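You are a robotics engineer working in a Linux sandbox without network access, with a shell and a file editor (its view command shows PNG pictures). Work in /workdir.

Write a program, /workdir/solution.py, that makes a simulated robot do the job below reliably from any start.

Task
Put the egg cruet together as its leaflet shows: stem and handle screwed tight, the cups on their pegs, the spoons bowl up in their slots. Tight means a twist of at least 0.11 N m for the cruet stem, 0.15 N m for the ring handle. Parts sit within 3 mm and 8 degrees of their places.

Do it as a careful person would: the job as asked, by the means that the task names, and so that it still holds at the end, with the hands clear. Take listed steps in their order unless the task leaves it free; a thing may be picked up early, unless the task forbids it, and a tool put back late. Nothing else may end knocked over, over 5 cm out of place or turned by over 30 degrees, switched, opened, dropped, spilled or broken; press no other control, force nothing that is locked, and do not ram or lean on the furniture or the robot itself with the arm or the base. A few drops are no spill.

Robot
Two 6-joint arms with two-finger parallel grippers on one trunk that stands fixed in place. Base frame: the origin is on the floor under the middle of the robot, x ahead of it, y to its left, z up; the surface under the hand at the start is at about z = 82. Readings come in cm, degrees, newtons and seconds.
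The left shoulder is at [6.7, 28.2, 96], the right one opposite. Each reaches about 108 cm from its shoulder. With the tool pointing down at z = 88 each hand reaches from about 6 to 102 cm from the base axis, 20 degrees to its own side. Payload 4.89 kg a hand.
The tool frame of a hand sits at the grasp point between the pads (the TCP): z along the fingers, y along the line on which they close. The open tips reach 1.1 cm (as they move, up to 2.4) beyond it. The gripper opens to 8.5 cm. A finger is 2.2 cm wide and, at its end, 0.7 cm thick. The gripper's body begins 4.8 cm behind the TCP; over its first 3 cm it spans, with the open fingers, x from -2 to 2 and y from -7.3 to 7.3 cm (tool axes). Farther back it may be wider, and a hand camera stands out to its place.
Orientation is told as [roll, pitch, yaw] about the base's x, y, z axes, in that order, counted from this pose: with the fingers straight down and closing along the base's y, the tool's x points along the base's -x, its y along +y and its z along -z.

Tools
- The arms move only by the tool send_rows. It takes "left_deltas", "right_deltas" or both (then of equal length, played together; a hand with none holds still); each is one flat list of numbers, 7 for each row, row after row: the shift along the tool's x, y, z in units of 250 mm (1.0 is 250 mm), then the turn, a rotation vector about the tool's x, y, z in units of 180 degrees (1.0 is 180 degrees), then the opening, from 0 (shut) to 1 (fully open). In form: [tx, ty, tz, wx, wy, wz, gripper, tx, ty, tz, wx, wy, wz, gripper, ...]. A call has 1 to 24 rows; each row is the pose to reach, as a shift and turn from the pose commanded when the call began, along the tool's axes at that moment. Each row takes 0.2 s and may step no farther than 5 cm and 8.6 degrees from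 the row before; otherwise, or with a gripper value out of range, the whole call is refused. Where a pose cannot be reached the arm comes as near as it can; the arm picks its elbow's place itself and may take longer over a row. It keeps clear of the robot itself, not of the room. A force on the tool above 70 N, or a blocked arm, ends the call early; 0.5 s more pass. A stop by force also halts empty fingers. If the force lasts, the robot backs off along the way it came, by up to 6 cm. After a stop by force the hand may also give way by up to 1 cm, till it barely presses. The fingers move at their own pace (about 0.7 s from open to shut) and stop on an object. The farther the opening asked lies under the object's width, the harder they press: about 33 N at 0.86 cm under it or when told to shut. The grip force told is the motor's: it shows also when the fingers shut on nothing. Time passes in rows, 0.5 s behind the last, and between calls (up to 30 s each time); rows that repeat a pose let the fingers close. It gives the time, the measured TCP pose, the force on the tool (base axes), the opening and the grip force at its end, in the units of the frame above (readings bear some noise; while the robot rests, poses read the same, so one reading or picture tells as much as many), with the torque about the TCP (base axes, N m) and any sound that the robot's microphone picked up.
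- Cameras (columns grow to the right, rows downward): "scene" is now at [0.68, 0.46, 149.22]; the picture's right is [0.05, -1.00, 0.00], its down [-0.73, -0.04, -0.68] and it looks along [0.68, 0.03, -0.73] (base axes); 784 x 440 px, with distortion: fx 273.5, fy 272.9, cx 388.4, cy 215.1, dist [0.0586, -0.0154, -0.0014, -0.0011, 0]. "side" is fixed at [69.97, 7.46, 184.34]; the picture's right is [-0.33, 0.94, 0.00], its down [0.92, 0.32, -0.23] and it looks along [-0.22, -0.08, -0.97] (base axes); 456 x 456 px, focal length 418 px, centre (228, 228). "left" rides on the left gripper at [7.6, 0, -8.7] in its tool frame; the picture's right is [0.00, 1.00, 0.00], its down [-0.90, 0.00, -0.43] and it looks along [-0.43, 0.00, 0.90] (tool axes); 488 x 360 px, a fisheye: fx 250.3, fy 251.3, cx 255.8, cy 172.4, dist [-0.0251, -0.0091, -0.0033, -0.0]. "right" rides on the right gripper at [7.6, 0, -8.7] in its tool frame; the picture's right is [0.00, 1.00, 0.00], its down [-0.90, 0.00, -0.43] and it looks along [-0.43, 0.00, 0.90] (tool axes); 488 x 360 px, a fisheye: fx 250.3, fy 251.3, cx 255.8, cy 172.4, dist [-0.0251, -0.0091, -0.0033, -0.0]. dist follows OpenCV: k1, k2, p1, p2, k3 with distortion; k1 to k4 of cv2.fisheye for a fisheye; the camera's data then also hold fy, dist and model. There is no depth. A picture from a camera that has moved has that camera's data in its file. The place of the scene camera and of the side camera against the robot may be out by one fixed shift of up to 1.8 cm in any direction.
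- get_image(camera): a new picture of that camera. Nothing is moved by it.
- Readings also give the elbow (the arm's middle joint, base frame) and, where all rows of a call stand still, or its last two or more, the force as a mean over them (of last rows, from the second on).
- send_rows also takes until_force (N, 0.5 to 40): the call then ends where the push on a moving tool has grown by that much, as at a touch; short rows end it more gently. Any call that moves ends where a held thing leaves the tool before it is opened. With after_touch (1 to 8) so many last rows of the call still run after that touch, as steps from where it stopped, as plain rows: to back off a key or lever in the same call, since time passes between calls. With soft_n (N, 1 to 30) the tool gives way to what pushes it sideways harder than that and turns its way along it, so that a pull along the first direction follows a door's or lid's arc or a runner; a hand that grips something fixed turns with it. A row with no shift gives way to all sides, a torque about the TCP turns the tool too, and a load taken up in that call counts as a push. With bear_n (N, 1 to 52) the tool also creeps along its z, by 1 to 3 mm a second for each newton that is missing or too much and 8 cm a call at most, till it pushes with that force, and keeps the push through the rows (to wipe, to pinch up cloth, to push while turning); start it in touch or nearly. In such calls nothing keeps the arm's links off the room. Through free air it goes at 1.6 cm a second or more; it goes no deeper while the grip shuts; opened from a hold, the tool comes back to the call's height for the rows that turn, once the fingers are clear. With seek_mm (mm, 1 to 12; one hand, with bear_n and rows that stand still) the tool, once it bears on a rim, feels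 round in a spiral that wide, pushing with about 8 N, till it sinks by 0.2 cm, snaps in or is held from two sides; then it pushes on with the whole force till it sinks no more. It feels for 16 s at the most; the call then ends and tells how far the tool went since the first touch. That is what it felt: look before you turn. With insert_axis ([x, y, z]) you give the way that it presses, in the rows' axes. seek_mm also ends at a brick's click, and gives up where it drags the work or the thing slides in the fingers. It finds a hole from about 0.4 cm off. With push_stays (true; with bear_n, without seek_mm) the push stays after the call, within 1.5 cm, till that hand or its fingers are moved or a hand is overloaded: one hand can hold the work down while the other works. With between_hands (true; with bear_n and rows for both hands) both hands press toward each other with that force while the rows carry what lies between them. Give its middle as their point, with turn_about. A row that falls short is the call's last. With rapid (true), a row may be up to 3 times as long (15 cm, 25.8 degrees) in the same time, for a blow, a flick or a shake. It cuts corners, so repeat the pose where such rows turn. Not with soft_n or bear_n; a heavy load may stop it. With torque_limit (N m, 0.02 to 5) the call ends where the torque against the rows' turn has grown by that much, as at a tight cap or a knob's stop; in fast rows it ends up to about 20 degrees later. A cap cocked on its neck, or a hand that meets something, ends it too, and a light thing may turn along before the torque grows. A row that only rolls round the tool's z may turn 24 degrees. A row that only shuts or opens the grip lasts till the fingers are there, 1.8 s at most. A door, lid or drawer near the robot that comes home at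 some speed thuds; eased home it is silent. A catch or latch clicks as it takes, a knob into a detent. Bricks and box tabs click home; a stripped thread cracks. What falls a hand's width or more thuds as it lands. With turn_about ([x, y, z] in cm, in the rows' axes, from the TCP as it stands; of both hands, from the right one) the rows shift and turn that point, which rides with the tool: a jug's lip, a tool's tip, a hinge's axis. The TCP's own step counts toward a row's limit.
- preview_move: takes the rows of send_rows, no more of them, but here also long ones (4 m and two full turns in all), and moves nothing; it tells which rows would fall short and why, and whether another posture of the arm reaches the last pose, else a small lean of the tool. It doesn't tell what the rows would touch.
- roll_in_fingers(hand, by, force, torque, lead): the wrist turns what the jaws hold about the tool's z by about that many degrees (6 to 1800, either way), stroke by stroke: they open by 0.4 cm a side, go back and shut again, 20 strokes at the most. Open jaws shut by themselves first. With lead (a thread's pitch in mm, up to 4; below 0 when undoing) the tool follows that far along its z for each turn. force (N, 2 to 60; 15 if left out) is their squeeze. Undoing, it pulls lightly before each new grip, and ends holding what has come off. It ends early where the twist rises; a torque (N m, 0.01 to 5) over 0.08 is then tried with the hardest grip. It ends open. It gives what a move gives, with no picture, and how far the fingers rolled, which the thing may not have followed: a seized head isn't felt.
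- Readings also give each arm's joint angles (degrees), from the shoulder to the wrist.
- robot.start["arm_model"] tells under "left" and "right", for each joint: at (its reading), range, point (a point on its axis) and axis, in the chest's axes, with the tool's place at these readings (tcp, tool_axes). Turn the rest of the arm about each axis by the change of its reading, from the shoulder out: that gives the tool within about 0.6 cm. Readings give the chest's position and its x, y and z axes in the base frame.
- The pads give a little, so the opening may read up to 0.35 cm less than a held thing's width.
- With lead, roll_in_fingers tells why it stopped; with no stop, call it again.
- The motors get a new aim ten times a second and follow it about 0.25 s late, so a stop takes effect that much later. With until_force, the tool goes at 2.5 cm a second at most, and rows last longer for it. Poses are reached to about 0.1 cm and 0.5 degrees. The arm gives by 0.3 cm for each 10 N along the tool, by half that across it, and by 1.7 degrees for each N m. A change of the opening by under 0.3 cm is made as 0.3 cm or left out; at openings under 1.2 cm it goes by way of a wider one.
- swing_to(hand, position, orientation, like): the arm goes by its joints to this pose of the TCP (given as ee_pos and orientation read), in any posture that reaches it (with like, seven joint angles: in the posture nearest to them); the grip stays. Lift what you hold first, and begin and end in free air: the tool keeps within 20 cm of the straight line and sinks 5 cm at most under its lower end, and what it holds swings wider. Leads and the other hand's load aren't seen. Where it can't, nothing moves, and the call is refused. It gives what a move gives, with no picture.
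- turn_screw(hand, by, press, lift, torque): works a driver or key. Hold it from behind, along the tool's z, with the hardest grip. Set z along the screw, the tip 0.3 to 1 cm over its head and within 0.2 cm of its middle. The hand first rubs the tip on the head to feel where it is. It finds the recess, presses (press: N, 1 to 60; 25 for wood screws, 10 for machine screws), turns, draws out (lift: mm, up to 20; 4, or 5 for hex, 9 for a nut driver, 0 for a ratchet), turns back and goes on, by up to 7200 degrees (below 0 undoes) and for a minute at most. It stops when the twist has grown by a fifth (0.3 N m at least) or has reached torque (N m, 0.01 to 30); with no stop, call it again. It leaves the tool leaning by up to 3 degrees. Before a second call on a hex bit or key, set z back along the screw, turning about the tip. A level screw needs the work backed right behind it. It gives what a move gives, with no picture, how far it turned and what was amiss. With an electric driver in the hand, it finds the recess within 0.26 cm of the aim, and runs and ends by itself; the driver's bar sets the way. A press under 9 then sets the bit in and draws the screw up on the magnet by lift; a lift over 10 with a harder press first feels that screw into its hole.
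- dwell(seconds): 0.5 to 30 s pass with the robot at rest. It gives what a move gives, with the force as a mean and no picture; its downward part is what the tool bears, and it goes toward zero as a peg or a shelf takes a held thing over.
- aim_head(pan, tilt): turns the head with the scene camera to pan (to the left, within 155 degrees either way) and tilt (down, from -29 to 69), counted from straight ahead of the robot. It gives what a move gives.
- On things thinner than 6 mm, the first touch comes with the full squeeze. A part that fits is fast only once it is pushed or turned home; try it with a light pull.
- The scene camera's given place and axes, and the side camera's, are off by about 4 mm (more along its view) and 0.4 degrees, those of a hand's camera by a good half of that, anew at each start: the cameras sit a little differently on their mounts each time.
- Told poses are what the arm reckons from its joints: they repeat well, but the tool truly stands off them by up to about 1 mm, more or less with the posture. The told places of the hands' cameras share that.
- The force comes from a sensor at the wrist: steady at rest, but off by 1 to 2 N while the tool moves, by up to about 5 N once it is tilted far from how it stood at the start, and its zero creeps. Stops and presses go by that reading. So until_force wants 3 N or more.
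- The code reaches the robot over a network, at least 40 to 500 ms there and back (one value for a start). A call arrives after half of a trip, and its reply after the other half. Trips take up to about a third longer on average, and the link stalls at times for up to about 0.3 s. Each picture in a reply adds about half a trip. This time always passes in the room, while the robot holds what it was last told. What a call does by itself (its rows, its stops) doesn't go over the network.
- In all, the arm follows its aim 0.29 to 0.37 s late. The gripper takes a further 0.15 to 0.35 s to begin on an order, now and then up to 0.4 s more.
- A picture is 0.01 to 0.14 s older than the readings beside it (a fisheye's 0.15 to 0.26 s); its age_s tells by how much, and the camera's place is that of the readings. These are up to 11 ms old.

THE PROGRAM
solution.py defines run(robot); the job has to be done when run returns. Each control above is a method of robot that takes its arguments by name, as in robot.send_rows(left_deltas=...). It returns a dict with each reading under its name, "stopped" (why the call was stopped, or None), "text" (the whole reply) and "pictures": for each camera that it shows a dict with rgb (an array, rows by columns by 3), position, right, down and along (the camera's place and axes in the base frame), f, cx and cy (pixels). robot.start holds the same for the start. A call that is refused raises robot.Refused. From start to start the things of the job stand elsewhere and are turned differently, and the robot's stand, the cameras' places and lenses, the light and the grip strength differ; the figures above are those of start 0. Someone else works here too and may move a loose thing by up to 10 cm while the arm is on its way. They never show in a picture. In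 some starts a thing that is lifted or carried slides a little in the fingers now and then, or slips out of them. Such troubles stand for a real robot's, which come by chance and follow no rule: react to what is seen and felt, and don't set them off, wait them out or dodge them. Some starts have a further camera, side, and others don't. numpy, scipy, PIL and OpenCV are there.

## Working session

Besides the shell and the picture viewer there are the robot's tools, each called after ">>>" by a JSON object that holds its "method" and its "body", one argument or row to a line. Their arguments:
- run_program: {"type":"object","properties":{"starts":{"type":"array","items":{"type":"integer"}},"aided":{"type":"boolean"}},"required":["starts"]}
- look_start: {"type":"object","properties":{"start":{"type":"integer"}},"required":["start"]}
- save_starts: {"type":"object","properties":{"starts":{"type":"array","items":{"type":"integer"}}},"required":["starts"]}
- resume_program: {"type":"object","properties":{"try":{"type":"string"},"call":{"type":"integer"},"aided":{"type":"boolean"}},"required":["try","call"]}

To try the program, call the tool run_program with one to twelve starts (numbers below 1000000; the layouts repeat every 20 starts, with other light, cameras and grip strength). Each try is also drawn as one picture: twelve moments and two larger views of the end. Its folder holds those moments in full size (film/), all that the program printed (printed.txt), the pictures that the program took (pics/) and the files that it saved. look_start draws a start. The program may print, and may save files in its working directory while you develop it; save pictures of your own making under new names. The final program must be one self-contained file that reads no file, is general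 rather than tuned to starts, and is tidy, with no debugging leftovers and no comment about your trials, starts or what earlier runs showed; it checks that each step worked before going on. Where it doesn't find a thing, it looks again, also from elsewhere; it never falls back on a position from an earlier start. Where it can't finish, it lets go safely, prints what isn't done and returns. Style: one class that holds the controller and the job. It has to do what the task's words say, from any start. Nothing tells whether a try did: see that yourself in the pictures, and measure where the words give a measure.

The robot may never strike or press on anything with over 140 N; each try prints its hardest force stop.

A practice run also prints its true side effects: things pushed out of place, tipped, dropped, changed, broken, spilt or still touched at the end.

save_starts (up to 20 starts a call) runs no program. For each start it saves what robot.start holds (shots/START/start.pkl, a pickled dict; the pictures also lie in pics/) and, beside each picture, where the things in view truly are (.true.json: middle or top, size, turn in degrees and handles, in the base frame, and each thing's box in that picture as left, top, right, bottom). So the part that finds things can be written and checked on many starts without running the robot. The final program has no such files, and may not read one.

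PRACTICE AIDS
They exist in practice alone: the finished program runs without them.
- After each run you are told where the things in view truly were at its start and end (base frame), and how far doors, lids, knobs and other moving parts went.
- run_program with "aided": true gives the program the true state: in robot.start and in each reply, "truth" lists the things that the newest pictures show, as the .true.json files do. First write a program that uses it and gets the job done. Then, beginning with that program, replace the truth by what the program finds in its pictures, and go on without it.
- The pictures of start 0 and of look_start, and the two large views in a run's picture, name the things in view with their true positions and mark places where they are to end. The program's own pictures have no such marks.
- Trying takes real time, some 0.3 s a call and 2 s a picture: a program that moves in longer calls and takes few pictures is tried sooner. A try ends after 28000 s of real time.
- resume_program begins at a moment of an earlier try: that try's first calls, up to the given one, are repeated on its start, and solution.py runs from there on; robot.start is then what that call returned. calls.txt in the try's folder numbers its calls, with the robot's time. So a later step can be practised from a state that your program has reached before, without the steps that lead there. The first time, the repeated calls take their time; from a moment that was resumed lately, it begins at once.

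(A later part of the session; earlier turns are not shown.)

```bash
mkdir -p /workdir/dev; cd /workdir; cat > dev/geo.py <<'EOF'
import numpy as np, cv2, json, pickle, glob, os
from scipy.spatial.transform import Rotation as Rot
def project(c, P):
    P=np.asarray(P,float); d=P-np.asarray(c['position'])
    x,y,z=d@np.asarray(c['right']),d@np.asarray(c['down']),d@np.asarray(c['along'])
    k=c.get('dist'); m=c.get('model')
    if m=='fisheye':
        r=np.hypot(x,y)+1e-12; t=np.arctan2(r,z); t2=t*t
        s=t*(1+t2*(k[0]+t2*(k[1]+t2*(k[2]+t2*k[3]))))/r
        u,v=x*s,y*s
    else:
        u,v=x/z,y/z
        if k is not None:
            r2=u*u+v*v; g=1+r2*(k[0]+r2*(k[1]+r2*k[4]))
            u,v=u*g+2*k[2]*u*v+k[3]*(r2+2*u*u), v*g+k[2]*(r2+2*v*v)+2*k[3]*u*v
    return np.stack([c['cx']+c['f']*u, c['cy']+c.get('fy',c['f'])*v],-1)
def ray(c, px):
    px=np.asarray(px,float)
    u=(px[...,0]-c['cx'])/c['f']; v=(px[...,1]-c['cy'])/c.get('fy',c['f'])
    k=c.get('dist'); m=c.get('model')
    if m=='fisheye':
        rd=np.hypot(u,v)+1e-12; t=rd.copy()
        for _ in range(12):
            t2=t*t; t=rd/(1+t2*(k[0]+t2*(k[1]+t2*(k[2]+t2*k[3]))))
        x,y,z=u/rd*np.sin(t),v/rd*np.sin(t),np.cos(t)
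    else:
        x,y=u.copy(),v.copy()
        if k is not None:
            for _ in range(20):
                r2=x*x+y*y; g=1+r2*(k[0]+r2*(k[1]+r2*k[4]))
                x,y=(u-2*k[2]*x*y-k[3]*(r2+2*x*x))/g,(v-k[2]*(r2+2*y*y)-2*k[3]*x*y)/g
        z=np.ones_like(x)
    d=x[...,None]*np.asarray(c['right'])+y[...,None]*np.asarray(c['down'])+z[...,None]*np.asarray(c['along'])
    return d/np.linalg.norm(d,axis=-1,keepdims=True)
def onz(c,px,z):
    d=ray(c,px); p=np.asarray(c['position'])
    return p+d*((z-p[2])/d[...,2])[...,None]
def tri(obs):
    A=np.zeros((3,3)); b=np.zeros(3)
    for c,px in obs:
        d=ray(c,px); M=np.eye(3)-np.outer(d,d); A+=M; b+=M@np.asarray(c['position'])
    return np.linalg.solve(A,b)
def load(png):
    c=json.load(open(png[:-4]+'.json'))
    for k in ('position','right','down','along'): c[k]=np.array(c[k],float)
    c['rgb']=cv2.imread(png)[:,:,::-1].copy(); return c
def start(s): return pickle.load(open(f'/workdir/shots/{s}/start.pkl','rb'))
def truth(s):
    seen={}
    for f in sorted(glob.glob(f'/workdir/shots/{s}/pics/*.true.json')):
        for t in json.load(open(f))['things']: seen[(t['name'],tuple(t['centre']))]=t
    return [seen[k] for k in sorted(seen)]
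def ortho(c,x0,x1,y0,y1,z,ppc=20):
    xs=np.arange(x1,x0,-1/ppc); ys=np.arange(y1,y0,-1/ppc)
    X,Y=np.meshgrid(xs,ys,indexing='ij')
    uv=project(c,np.stack([X,Y,np.full_like(X,z)],-1)).astype(np.float32)
    return cv2.remap(c['rgb'],uv[...,0],uv[...,1],cv2.INTER_CUBIC)
def sheet(ims,cols,path,rgb=True):
    h=max(i.shape[0] for i in ims); w=max(i.shape[1] for i in ims)
    rows=(len(ims)+cols-1)//cols
    out=np.zeros((rows*h,cols*w,3),np.uint8)
    for n,i in enumerate(ims):
        if i.ndim==2: i=np.dstack([i]*3)
        out[n//cols*h:n//cols*h+i.shape[0], n%cols*w:n%cols*w+i.shape[1]]=i
    cv2.imwrite(path,out[:,:,::-1] if rgb else out)
EOF
cd dev; python3 -c "
from geo import *
d=start(0)['pictures']
sc,si=d['scene'],d['side']
print('base',onz(sc,[408,217],84),onz(si,[198,276],84))
print('TL',tri([(sc,[357,99]),(si,[232,453])]))
print('BL',tri([(sc,[359,192]),(si,[258,332])]), onz(sc,[359,192],82), onz(sc,[472,194],82))
d=start(5)['pictures']; print(onz(d['scene'],[404,208],84))
"
```

```text
base [61.03182732 -2.90382348 84.        ] [60.94288615 -3.36042271 84.        ]
TL [ 88.40571998  14.80211645 109.61837588]
BL [68.59490465 13.92498097 87.31272729] [74.43483273 14.85932671 82.        ] [ 75.328496  -26.0199413  82.       ]
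[59.79873053 -7.21399503 84.        ]
```

```bash
cd /workdir; cat > dev/lib0.py <<'EOF'
import numpy as np, cv2, pickle
from scipy.spatial.transform import Rotation as Rot
R0=np.diag([-1.,1.,-1.])
def rpy(r=0,p=0,y=0): return Rot.from_euler('xyz',[r,p,y],degrees=True).as_matrix()@R0
CAM=np.array([7.6,0,-8.7])
class B:
    def __init__(s,robot):
        s.r=robot; s.st=dict(robot.start); s.g={h:min(1,robot.start[h+'_gripper_width']/8.5) for h in ('left','right')}; s.n=0
    def take(s,o):
        s.st.update(o); s.last=o; return o
    def pos(s,h): return np.array(s.st[h+'_ee_pos'],float)
    def rot(s,h): return rpy(*s.st[h+'_orientation'])
    def rows(s,h,poses,**kw):
        p,R=s.pos(h),s.rot(h); out=[]
        for P,Q,g in poses:
            out+=list(R.T@(P-p)/25)+list(Rot.from_matrix(R.T@Q).as_rotvec()/np.pi)+[g]
            s.g[h]=g
        return s.take(s.r.send_rows(**{h+'_deltas':[float(v) for v in out]},**kw))
    def move(s,h,P=None,Q=None,g=None,step=4.0,ang=8.0,hold=0,**kw):
        P=s.pos(h) if P is None else np.array(P,float); Q=s.rot(h) if Q is None else Q; g=s.g[h] if g is None else g
        while True:
            p,R=s.pos(h),s.rot(h); w=Rot.from_matrix(R.T@Q).as_rotvec()
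            n=max(1,int(np.ceil(max(np.linalg.norm(P-p)/step,np.degrees(np.linalg.norm(w))/ang))))
            poses=[(p+(P-p)*i/n,R@Rot.from_rotvec(w*i/n).as_matrix(),g) for i in range(1,n+1)]
            poses+=[poses[-1]]*hold
            o=s.rows(h,poses[:24],**kw)
            if o['stopped']: print('stopped',o['stopped'])
            if n<=24 or o['stopped']: return o
            if np.linalg.norm(s.pos(h)-p)<0.05 and np.abs(s.rot(h)-R).max()<0.01: return o
    def grip(s,h,cm): return s.move(h,g=cm/8.5)
    def cam_at(s,h,target,dist,Q,g=None,ax=(-0.43,0,0.903)):
        c=np.array(target,float)-Q@np.array(ax)*dist
        return s.move(h,c-Q@CAM,Q,g,hold=2)
    def shot(s,cam,name=None):
        o=s.take(s.r.get_image(camera=cam)); p=o['pictures'][cam]
        if name: pickle.dump(dict(p,state={k:v for k,v in s.st.items() if k not in('pictures','text')}),open(name+'.pkl','wb'))
        return p
    def show(s,h,tag=''):
        st=s.st; print(tag,'t',st['t'],h,st[h+'_ee_pos'],st[h+'_orientation'],'F',st[h+'_wrist_force'],'T',st[h+'_ft_torque'],'w',st[h+'_gripper_width'],st[h+'_grasp_force'],st['stopped'])
EOF
cat > dev/e1.py <<'EOF'
def run(robot):
    b=B(robot)
    b.move('left',[50,40,116])
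    Q=rpy(0,-40,0)
    o=b.move('right',[60,-13,112],Q)
    print(o['text']); print(o.keys(), list(o['pictures']))
    n=np.array([-0.9,0,0.42]); up=np.array([0.42,0,0.9])
    for u in (8,0,-5):
        for y in (8,-2,-12,-21):
            b.cam_at('right',np.array([82,y,96])+up*(u+2),17,Q)
            o=b.r.get_image(camera='right')
    print(o['text'], o.keys())
EOF
cat dev/lib0.py dev/e1.py > solution.py
```

```text
(no output)
```

>>> {"method": "run_program", "body": {
  "starts": [0]
}}

```text
start 0: the program ran to its end; ended at 30 s after 26 calls; force stops 0; side effects: none; picture: runs/003_start0/film.png
truly, at the start (base frame, cm): plated egg cup middle [66.6, -19.1, 85.6], turned -89.0 degrees; plated egg cup middle [66.7, -26.7, 85.6], turned -89.0 degrees; plated egg cup middle [63.1, -40.5, 84.6], turned -68.0 degrees; plated egg cup middle [60.6, -19.2, 85.6], turned -89.0 degrees; plated egg cup middle [66.3, -32.8, 85.6], turned 174.0 degrees; plated egg cup middle [60.8, -34.4, 85.6], turned -89.0 degrees; slotted spoon plate middle [54.9, 15.3, 83.7], turned -84.0 degrees; gilt collar middle [57.9, 33.5, 83.6], turned 67.0 degrees; egg spoon middle [61.8, 34.3, 88.6], turned -84.0 degrees; egg spoon middle [62.2, 30.3, 88.6], turned -84.0 degrees; egg spoon middle [62.6, 26.4, 88.6], turned -84.0 degrees; egg spoon middle [63.0, 22.4, 88.6], turned -84.0 degrees; egg spoon middle [63.4, 18.4, 88.6], turned -84.0 degrees; egg spoon middle [63.8, 14.4, 88.6], turned -84.0 degrees; cruet stem middle [52.2, 34.4, 88.6], turned -84.0 degrees; ring handle middle [58.4, 24.6, 83.6], turned -85.0 degrees
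truly, at the end (base frame, cm): plated egg cup middle [66.6, -19.1, 85.6], turned -89.0 degrees; plated egg cup middle [66.7, -26.7, 85.6], turned -89.0 degrees; plated egg cup middle [63.1, -40.5, 84.6], turned -68.0 degrees; plated egg cup middle [60.6, -19.2, 85.6], turned -89.0 degrees; plated egg cup middle [66.3, -32.8, 85.6], turned 174.0 degrees; plated egg cup middle [60.8, -34.4, 85.6], turned -89.0 degrees; slotted spoon plate middle [54.9, 15.3, 83.7], turned -84.0 degrees; gilt collar middle [57.9, 33.5, 83.6], turned 67.0 degrees; egg spoon middle [61.8, 34.3, 88.6], turned -84.0 degrees; egg spoon middle [62.2, 30.3, 88.6], turned -84.0 degrees; egg spoon middle [62.6, 26.4, 88.6], turned -84.0 degrees; egg spoon middle [63.0, 22.4, 88.6], turned -84.0 degrees; egg spoon middle [63.4, 18.4, 88.6], turned -84.0 degrees; egg spoon middle [63.8, 14.4, 88.6], turned -84.0 degrees; cruet stem middle [52.2, 34.4, 88.6], turned -84.0 degrees; ring handle middle [58.4, 24.6, 83.6], turned -85.0 degrees
t: 3.6
left_ee_pos: [49.99, 39.98, 115.96]
left_orientation: [0.0, 0.0, 0.0]
left_wrist_force: [0.4, -0.2, 0.2]
left_ft_torque: [0.02, 0.04, -0.01]
left_gripper_width: 8.51
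left_grasp_force: 0.0
left_joint angles: [-15.1, -9.7, 0.0, 96.4, 86.6, 90.0, -15.1]
left_elbow: [-0.8, 39.52, 137.89]
right_ee_pos: [59.97, -13.02, 111.99]
right_orientation: [-0.1, -40.1, 0.1]
right_wrist_force: [0.6, 0.8, 1.3]
right_ft_torque: [-0.13, 0.19, -0.09]
right_gripper_width: 8.51
right_grasp_force: 0.1
right_joint angles: [20.9, 2.4, 0.0, 108.8, 149.4, 103.2, 16.1]
right_elbow: [7.42, -40.69, 138.5]
right joints allow a turn about the tool's z of: [150.0, -190.0]
chest position: [-0.0, 0.0, 95.98]
chest axes: [[1.0, 0.0, 0.0], [0.0, 1.0, 0.0], [0.0, 0.0, 1.0]]
head pan, tilt: [2.8, 46.9]
dict_keys(['stopped', 'text', 't', 'left_ee_pos', 'left_orientation', 'left_wrist_force', 'left_ft_torque', 'left_gripper_width', 'left_grasp_force', 'left_joint angles', 'left_elbow', 'right_ee_pos', 'right_orientation', 'right_wrist_force', 'right_ft_torque', 'right_gripper_width', 'right_grasp_force', 'right_joint angles', 'right_elbow', "right joints allow a turn about the tool's z of", 'chest position', 'chest axes', 'head pan, tilt', 'pictures']) []
taken dict_keys(['stopped', 'text', 'taken', 'pictures'])
```

```bash
cd /workdir; ls -R runs/003_start0 | head -80; cat runs/003_start0/calls.txt | cut -c1-200 | head; cd dev; python3 -c "
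from geo import *
fs=sorted(glob.glob('../runs/003_start0/pics/*right.png'))
ims=[cv2.imread(f)[::-1,::-1] for f in fs[-12:]]
sheet(ims,4,'../v/a.png',False)
"
```

```text
runs/003_start0:
calls.txt
film
film.png
pics
printed.txt
solution.py

runs/003_start0/film:
00_0s.png
01_6s.png
02_6s.png
03_12s.png
04_12s.png
05_19s.png
06_19s.png
07_24s.png
08_24s.png
09_30s.png
10_30s.png
11_30s.png

runs/003_start0/pics:
000_left.json
000_left.png
000_right.json
000_right.png
000_scene.json
000_scene.png
000_side.json
000_side.png
005_right.json
005_right.png
007_right.json
007_right.png
009_right.json
009_right.png
012_right.json
012_right.png
014_right.json
014_right.png
016_right.json
016_right.png
019_right.json
019_right.png
021_right.json
021_right.png
024_right.json
024_right.png
026_right.json
026_right.png
028_right.json
028_right.png
031_right.json
031_right.png
1 1.6 s send_rows
2 3.6 s send_rows
3 6.3 s send_rows
4 6.4 s get_image
5 8.2 s send_rows
6 8.3 s get_image
7 10.1 s send_rows
8 10.2 s get_image
9 12.0 s send_rows
10 12.1 s get_image
```

View /workdir/v/a.png

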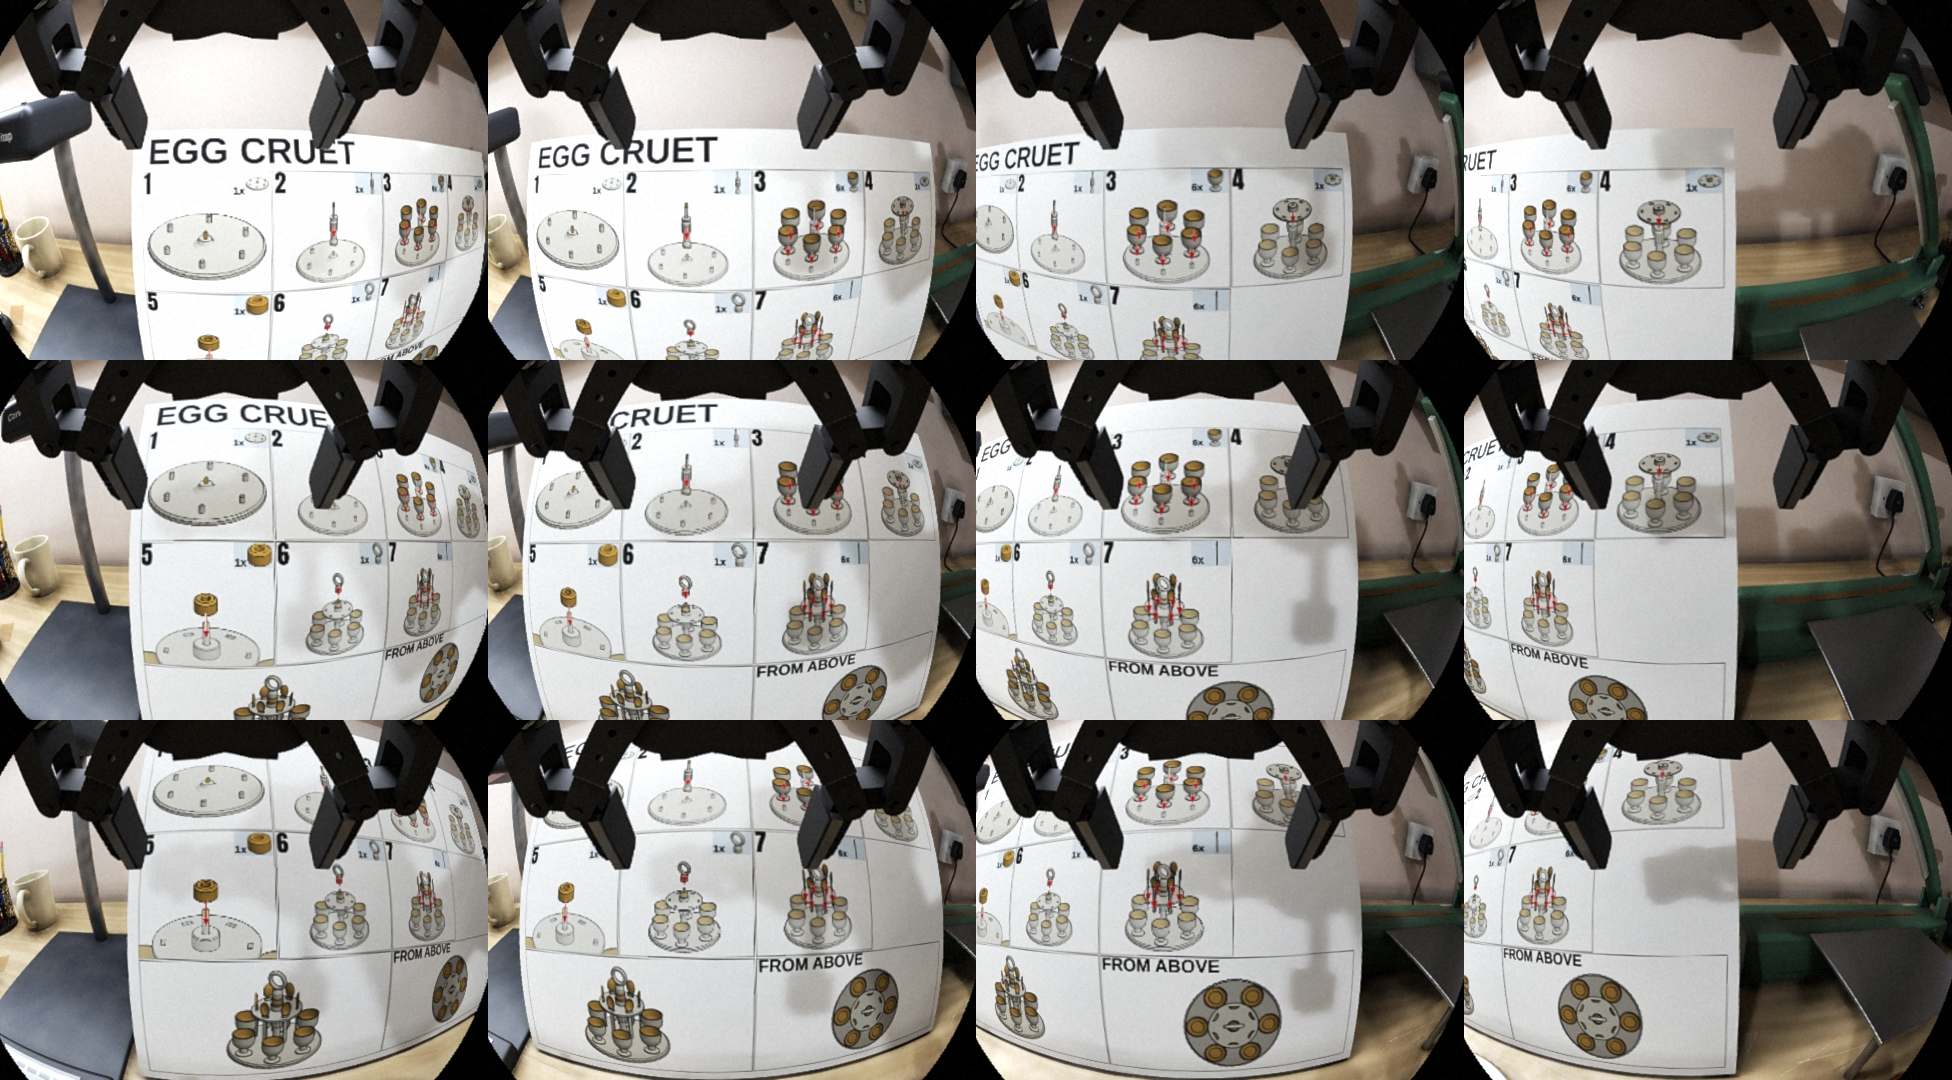

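```bash
cd /workdir/dev; python3 -c "
from geo import *
fs=sorted(glob.glob('../runs/003_start0/pics/*right.png'))
ims=[cv2.imread(f)[::-1,::-1] for f in fs[-12:]]
def z(i,x,y,w=130): return cv2.resize(ims[i][max(0,y-w//2):y+w//2,x-w//2:x+w//2],(600,600),interpolation=cv2.INTER_CUBIC)
sheet([z(8,275,295),z(10,257,295),z(8,205,200),z(1,197,240),z(2,317,238),z(6,187,250)],3,'../v/a.png',False)
"
```

```text
(no output)
```

View /workdir/v/a.png

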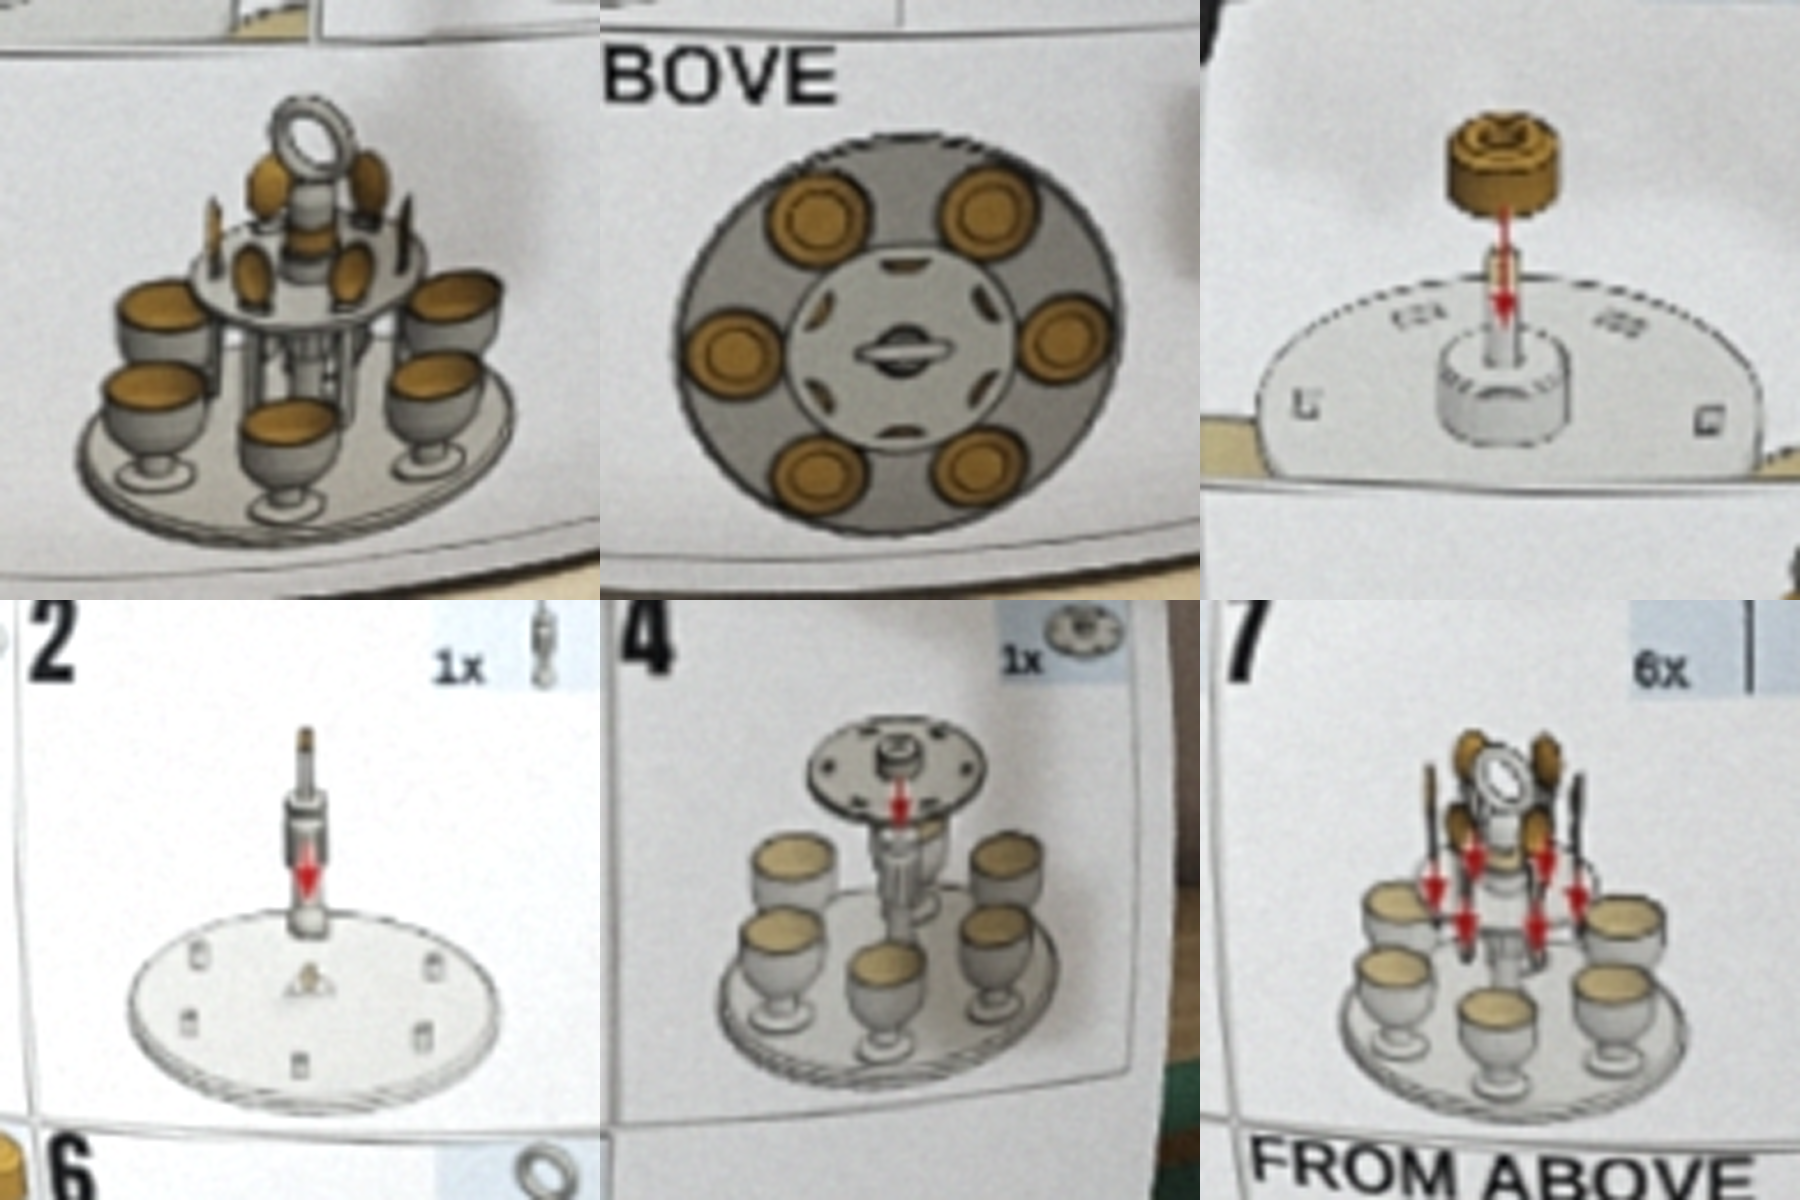

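```bash
cd /workdir; cat > dev/e2.py <<'EOF'
def run(robot):
    b=B(robot)
    b.move('right',[50,-40,116])
    h='left'
    def look(t,d,Q):
        b.cam_at(h,t,d,Q); b.r.get_image(camera=h); b.show(h)
    # stem 53.7,31.5 ; plate 56.7,12.5 ; handle 54.9,21.1 ; collar 59.3,24.5; spoons 63.3,31.6
    b.move(h,[45,25,112],rpy(0,-30,0))
    Q=rpy(0,-30,0)
    look([53.7,31.5,88],16,Q)
    look([54.9,21.1,85],14,Q)
    look([56.7,12.5,84],14,Q)
    b.move(h,[55,20,108],rpy(0,-20,0))
    look([64,24,92],15,rpy(0,-20,0))
    b.move(h,[60,20,108],rpy(0,0,0))
    look([53.7,31.5,92],15,rpy(0,0,0))
    look([56.7,12.5,84],15,rpy(0,15,0))
    b.move(h,[60,20,108],rpy(0,0,0))
    look([64,24,92],15,rpy(0,10,0))
    b.move(h,[62,10,108],rpy(0,0,0))
    look([66,-6,84],20,rpy(0,10,0))
    look([66,-6,84],15,rpy(0,-20,0))
    b.move(h,[62,10,108],rpy(0,0,0))
    b.move(h,[62,20,108],rpy(0,0,90))
    look([64.5,20,91],15,rpy(0,0,90))
    b.move(h,[50,40,116],rpy(0,0,0))
    h='right'
    look([60.5,-31.2,84],16,rpy(0,0,0))
    look([65.4,-22.4,86],16,rpy(0,-30,0))
    b.move(h,[60,-30,105],rpy(0,0,0))
    look([60.5,-31.2,84],15,rpy(0,0,90))
EOF
cat dev/lib0.py dev/e2.py > solution.py
```

```text
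(no output)
```

>>> {"method": "run_program", "body": {
  "starts": [9]
}}

```text
start 9: the program ran to its end; ended at 55 s after 36 calls; force stops 0; side effects: none; picture: runs/004_start9/film.png
truly, at the start (base frame, cm): plated egg cup middle [71.3, -21.7, 85.6], turned -83.0 degrees; plated egg cup middle [72.2, -29.3, 85.6], turned -83.0 degrees; plated egg cup middle [60.5, -31.2, 83.9], turned 96.0 degrees; plated egg cup middle [65.4, -22.4, 85.6], turned -83.0 degrees; plated egg cup middle [70.0, -44.2, 84.6], turned -45.0 degrees; plated egg cup middle [71.4, -36.5, 85.6], turned -10.0 degrees; slotted spoon plate middle [56.7, 12.5, 83.7], turned -83.0 degrees; gilt collar middle [59.3, 24.5, 83.6], turned -70.0 degrees; egg spoon middle [63.3, 31.6, 88.6], turned -83.0 degrees; egg spoon middle [63.7, 27.6, 88.6], turned -83.0 degrees; egg spoon middle [64.2, 23.7, 88.6], turned -83.0 degrees; egg spoon middle [64.7, 19.7, 88.6], turned -83.0 degrees; egg spoon middle [65.1, 15.7, 88.6], turned -83.0 degrees; egg spoon middle [65.6, 11.8, 88.6], turned -83.0 degrees; cruet stem middle [53.7, 31.5, 88.6], turned -83.0 degrees; ring handle middle [54.9, 21.1, 85.8], turned -83.0 degrees
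truly, at the end (base frame, cm): plated egg cup middle [71.3, -21.7, 85.6], turned -83.0 degrees; plated egg cup middle [72.2, -29.3, 85.6], turned -83.0 degrees; plated egg cup middle [60.5, -31.2, 83.9], turned 96.0 degrees; plated egg cup middle [65.4, -22.4, 85.6], turned -83.0 degrees; plated egg cup middle [70.0, -44.2, 84.6], turned -45.0 degrees; plated egg cup middle [71.4, -36.5, 85.6], turned -10.0 degrees; slotted spoon plate middle [56.7, 12.5, 83.7], turned -83.0 degrees; gilt collar middle [59.3, 24.5, 83.6], turned -70.0 degrees; egg spoon middle [63.3, 31.6, 88.6], turned -83.0 degrees; egg spoon middle [63.7, 27.6, 88.6], turned -83.0 degrees; egg spoon middle [64.2, 23.7, 88.6], turned -83.0 degrees; egg spoon middle [64.7, 19.7, 88.6], turned -83.0 degrees; egg spoon middle [65.1, 15.7, 88.6], turned -83.0 degrees; egg spoon middle [65.6, 11.7, 88.6], turned -83.0 degrees; cruet stem middle [56.6, 25.1, 83.9], turned -163.0 degrees; ring handle middle [57.9, 18.4, 83.8], turned -146.0 degrees
 t 5.7 left [51.35, 31.56, 93.34] [-0.1, -29.8, 0.1] F [-0.1, -1.4, -0.7] T [0.15, -0.06, 0.1] w 8.53 0.1 None
 t 7.8 left [54.36, 21.05, 89.15] [0.5, -30.0, -0.2] F [-0.7, -0.7, -0.4] T [0.06, -0.11, 0.05] w 8.53 0.0 None
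 t 10.0 left [56.04, 12.53, 88.25] [-0.1, -30.1, 0.1] F [-0.1, -0.7, -0.7] T [0.07, -0.04, 0.05] w 8.53 0.1 None
 t 14.3 left [63.42, 24.04, 96.93] [-0.1, -20.2, 0.2] F [-0.7, -0.9, -0.1] T [0.1, -0.07, 0.05] w 8.53 0.1 None
 t 18.4 left [54.89, 31.54, 96.91] [0.2, -0.2, -0.3] F [0.1, -0.7, 0.5] T [0.11, 0.01, 0.01] w 8.53 0.1 None
 t 21.1 left [59.06, 12.45, 88.34] [0.0, 15.0, 0.0] F [0.9, 0.0, 0.0] T [0.02, 0.12, 0.0] w 8.53 0.1 None
 t 25.5 left [66.01, 23.99, 96.57] [-0.1, 10.0, 0.0] F [0.0, 0.2, 0.1] T [-0.02, 0.0, 0.01] w 8.53 0.1 None
 t 30.0 left [66.64, -6.04, 93.29] [-0.1, 10.1, 0.1] F [0.4, 0.3, 0.4] T [-0.01, 0.05, 0.01] w 8.53 0.0 None
 t 32.3 left [65.44, -5.99, 88.93] [0.2, -19.8, 0.1] F [-0.2, -0.7, -0.3] T [0.08, -0.03, 0.04] w 8.53 0.1 None
 t 40.2 left [64.45, 21.16, 95.84] [0.1, -0.1, 89.9] F [0.4, -0.6, 0.7] T [0.09, 0.07, 0.01] w 8.53 0.1 None
 t 46.7 right [61.23, -31.17, 89.75] [0.0, 0.1, 0.1] F [-0.5, -0.1, 0.0] T [0.01, -0.08, 0.01] w 8.53 0.1 None
 t 49.0 right [63.17, -22.45, 91.43] [0.2, -29.9, -0.1] F [-2.5, -1.4, -0.6] T [0.15, -0.35, 0.09] w 8.53 0.0 None
 t 54.5 right [60.49, -29.99, 88.75] [0.1, -0.2, 89.8] F [-0.9, 0.6, -0.1] T [-0.09, -0.13, 0.02] w 8.53 0.1 None
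```

```bash
cd /workdir/dev; python3 -c "
from geo import *
fs=sorted(glob.glob('../runs/004_start9/pics/*.png'))[4:]
print(fs)
ims=[cv2.resize(cv2.imread(f)[::-1,::-1],None,fx=1.33,fy=1.33,interpolation=cv2.INTER_CUBIC) for f in fs]
sheet(ims[:12],3,'../v/a.png',False)
"
```

```text
['../runs/004_start9/pics/005_left.png', '../runs/004_start9/pics/007_left.png', '../runs/004_start9/pics/009_left.png', '../runs/004_start9/pics/013_left.png', '../runs/004_start9/pics/017_left.png', '../runs/004_start9/pics/019_left.png', '../runs/004_start9/pics/023_left.png', '../runs/004_start9/pics/027_left.png', '../runs/004_start9/pics/029_left.png', '../runs/004_start9/pics/034_left.png', '../runs/004_start9/pics/038_right.png', '../runs/004_start9/pics/041_right.png', '../runs/004_start9/pics/045_right.png']
```

View /workdir/v/a.png

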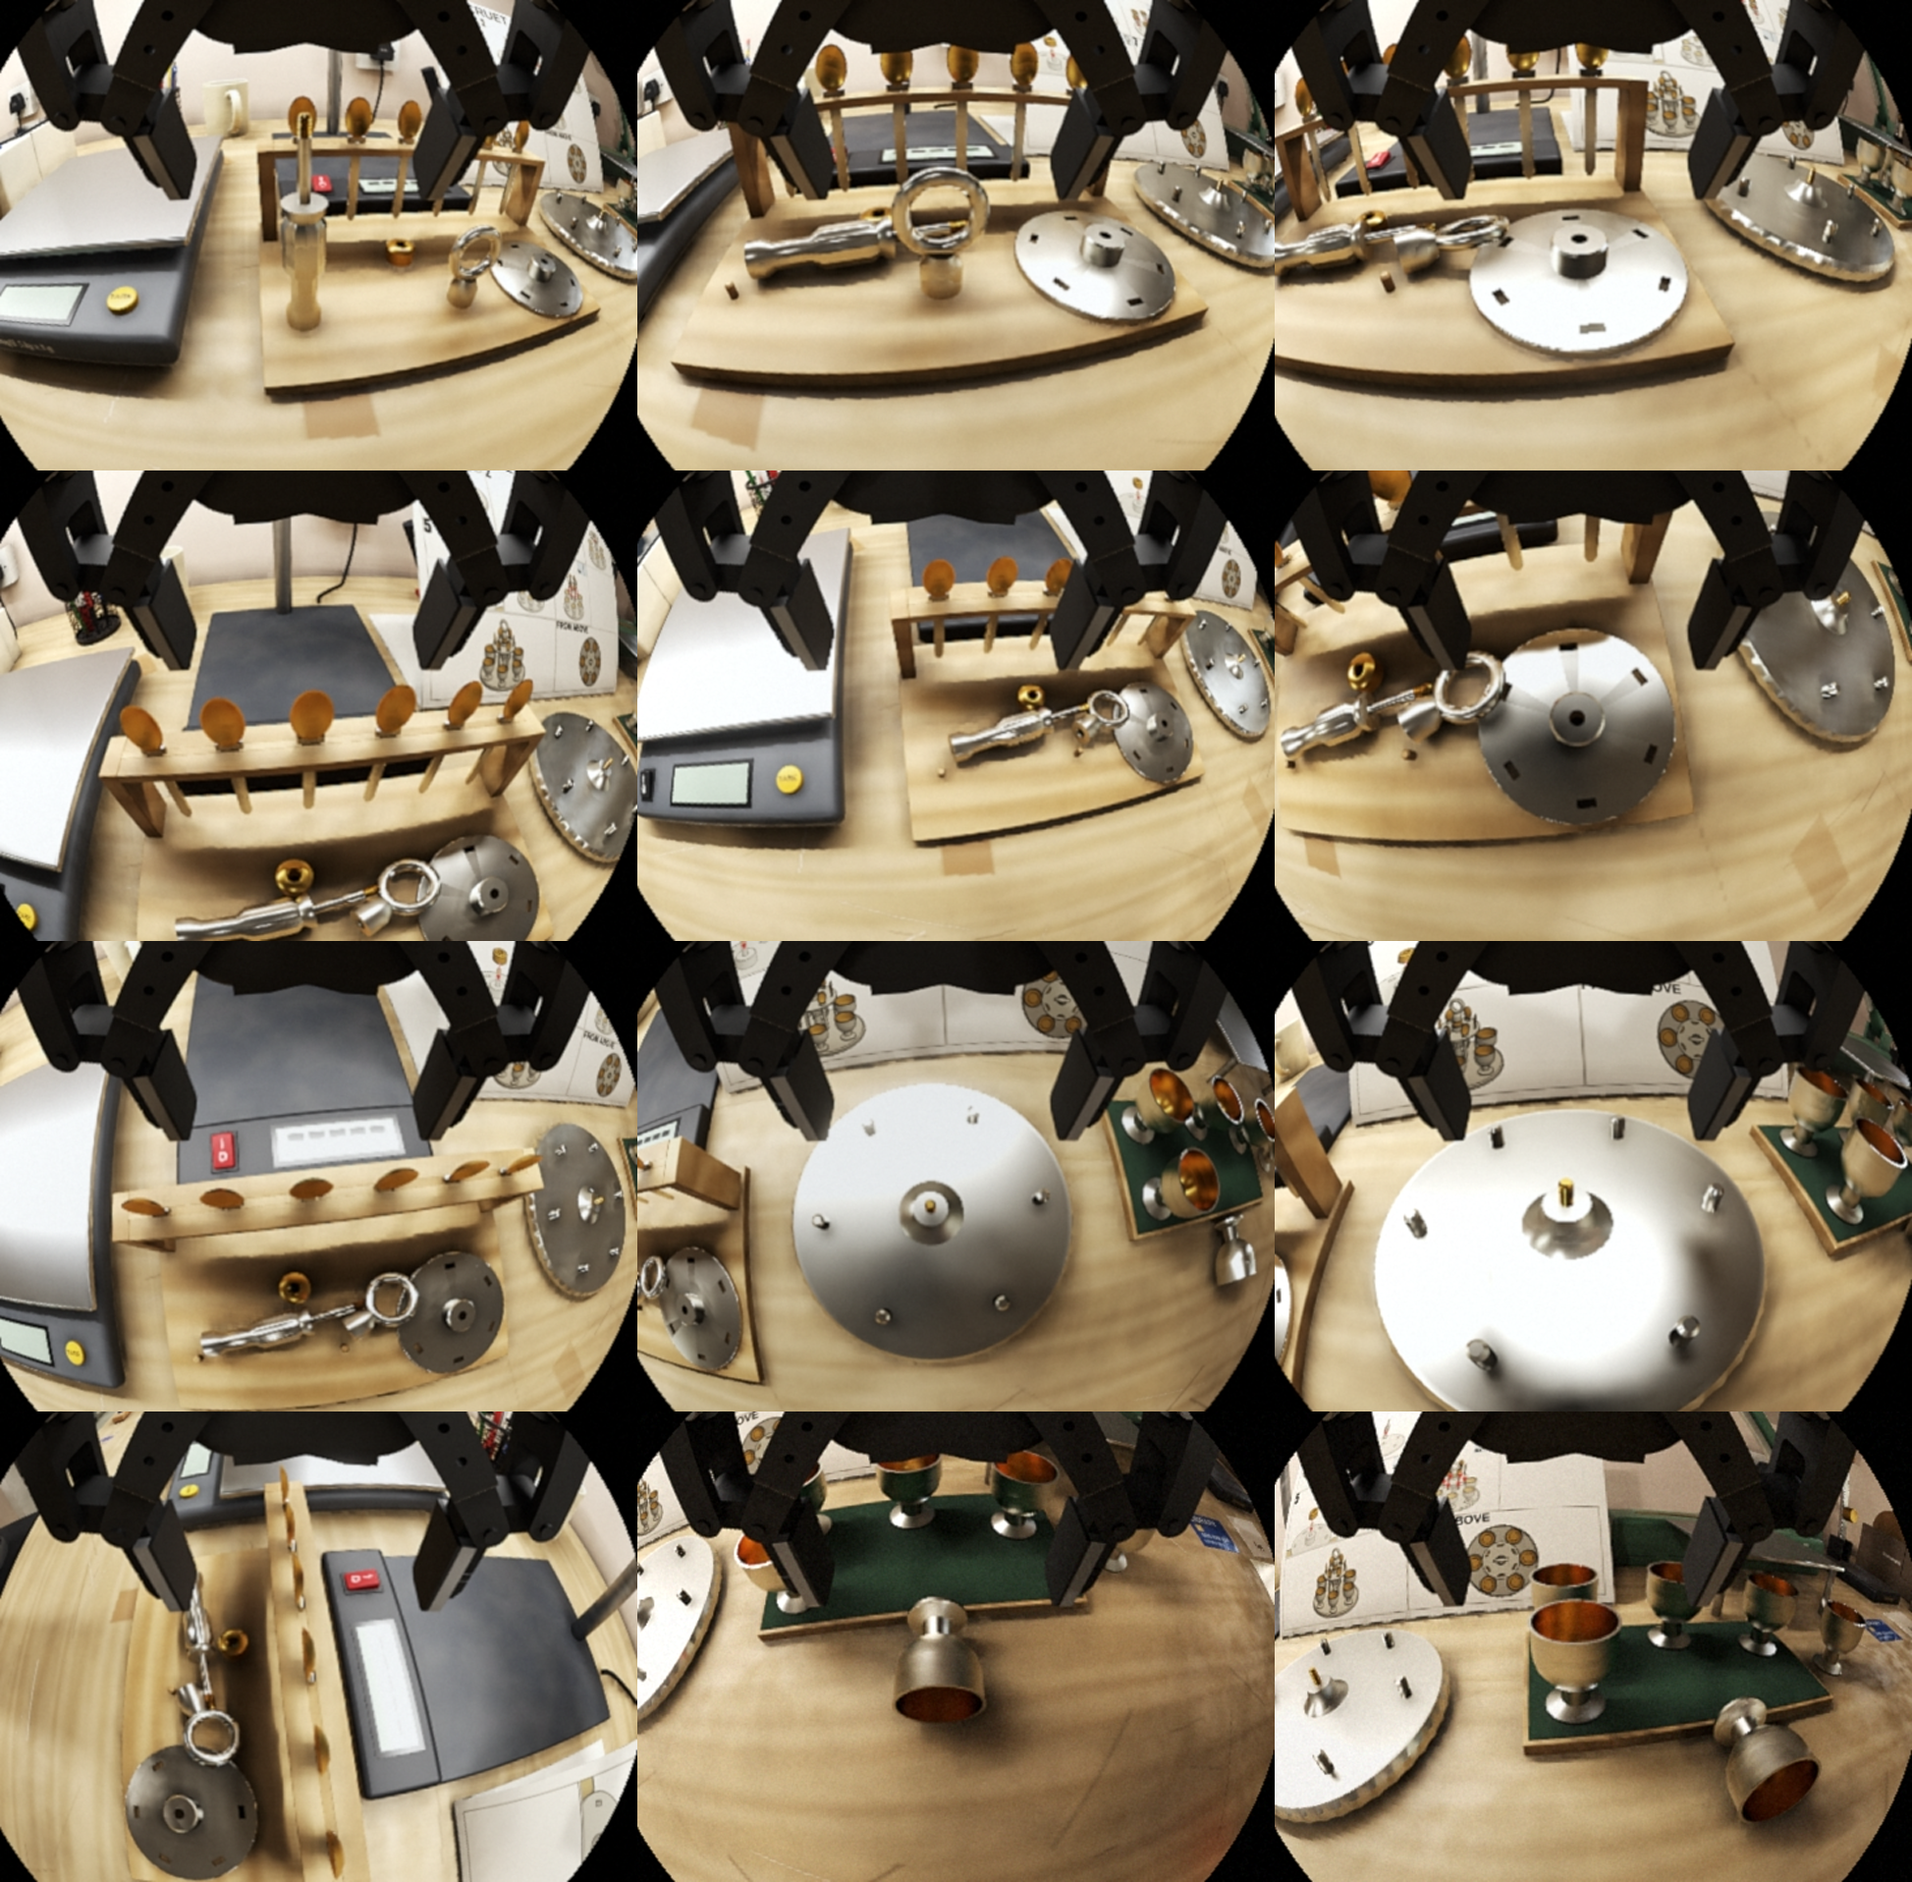

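```bash
cd /workdir/dev; python3 -c "
from geo import *
fs=sorted(glob.glob('../runs/004_start9/pics/*.png'))[4:]
ims=[cv2.imread(f)[::-1,::-1] for f in fs]
def z(i,x,y,w=130): return cv2.resize(ims[i][max(0,y-w//2):y+w//2,max(0,x-w//2):x+w//2],(480,480),interpolation=cv2.INTER_CUBIC)
sheet([z(0,235,168,180),z(1,235,180,120),z(1,150,195,150),z(1,220,60,120),z(9,235,200,120),z(9,235,300,120),z(12,245,190,160),z(10,235,190,120),z(8,225,200,100),z(3,238,200,90),z(2,235,215,180),z(3,228,310,60)],4,'../v/a.png',False)
"
```

```text
(no output)
```

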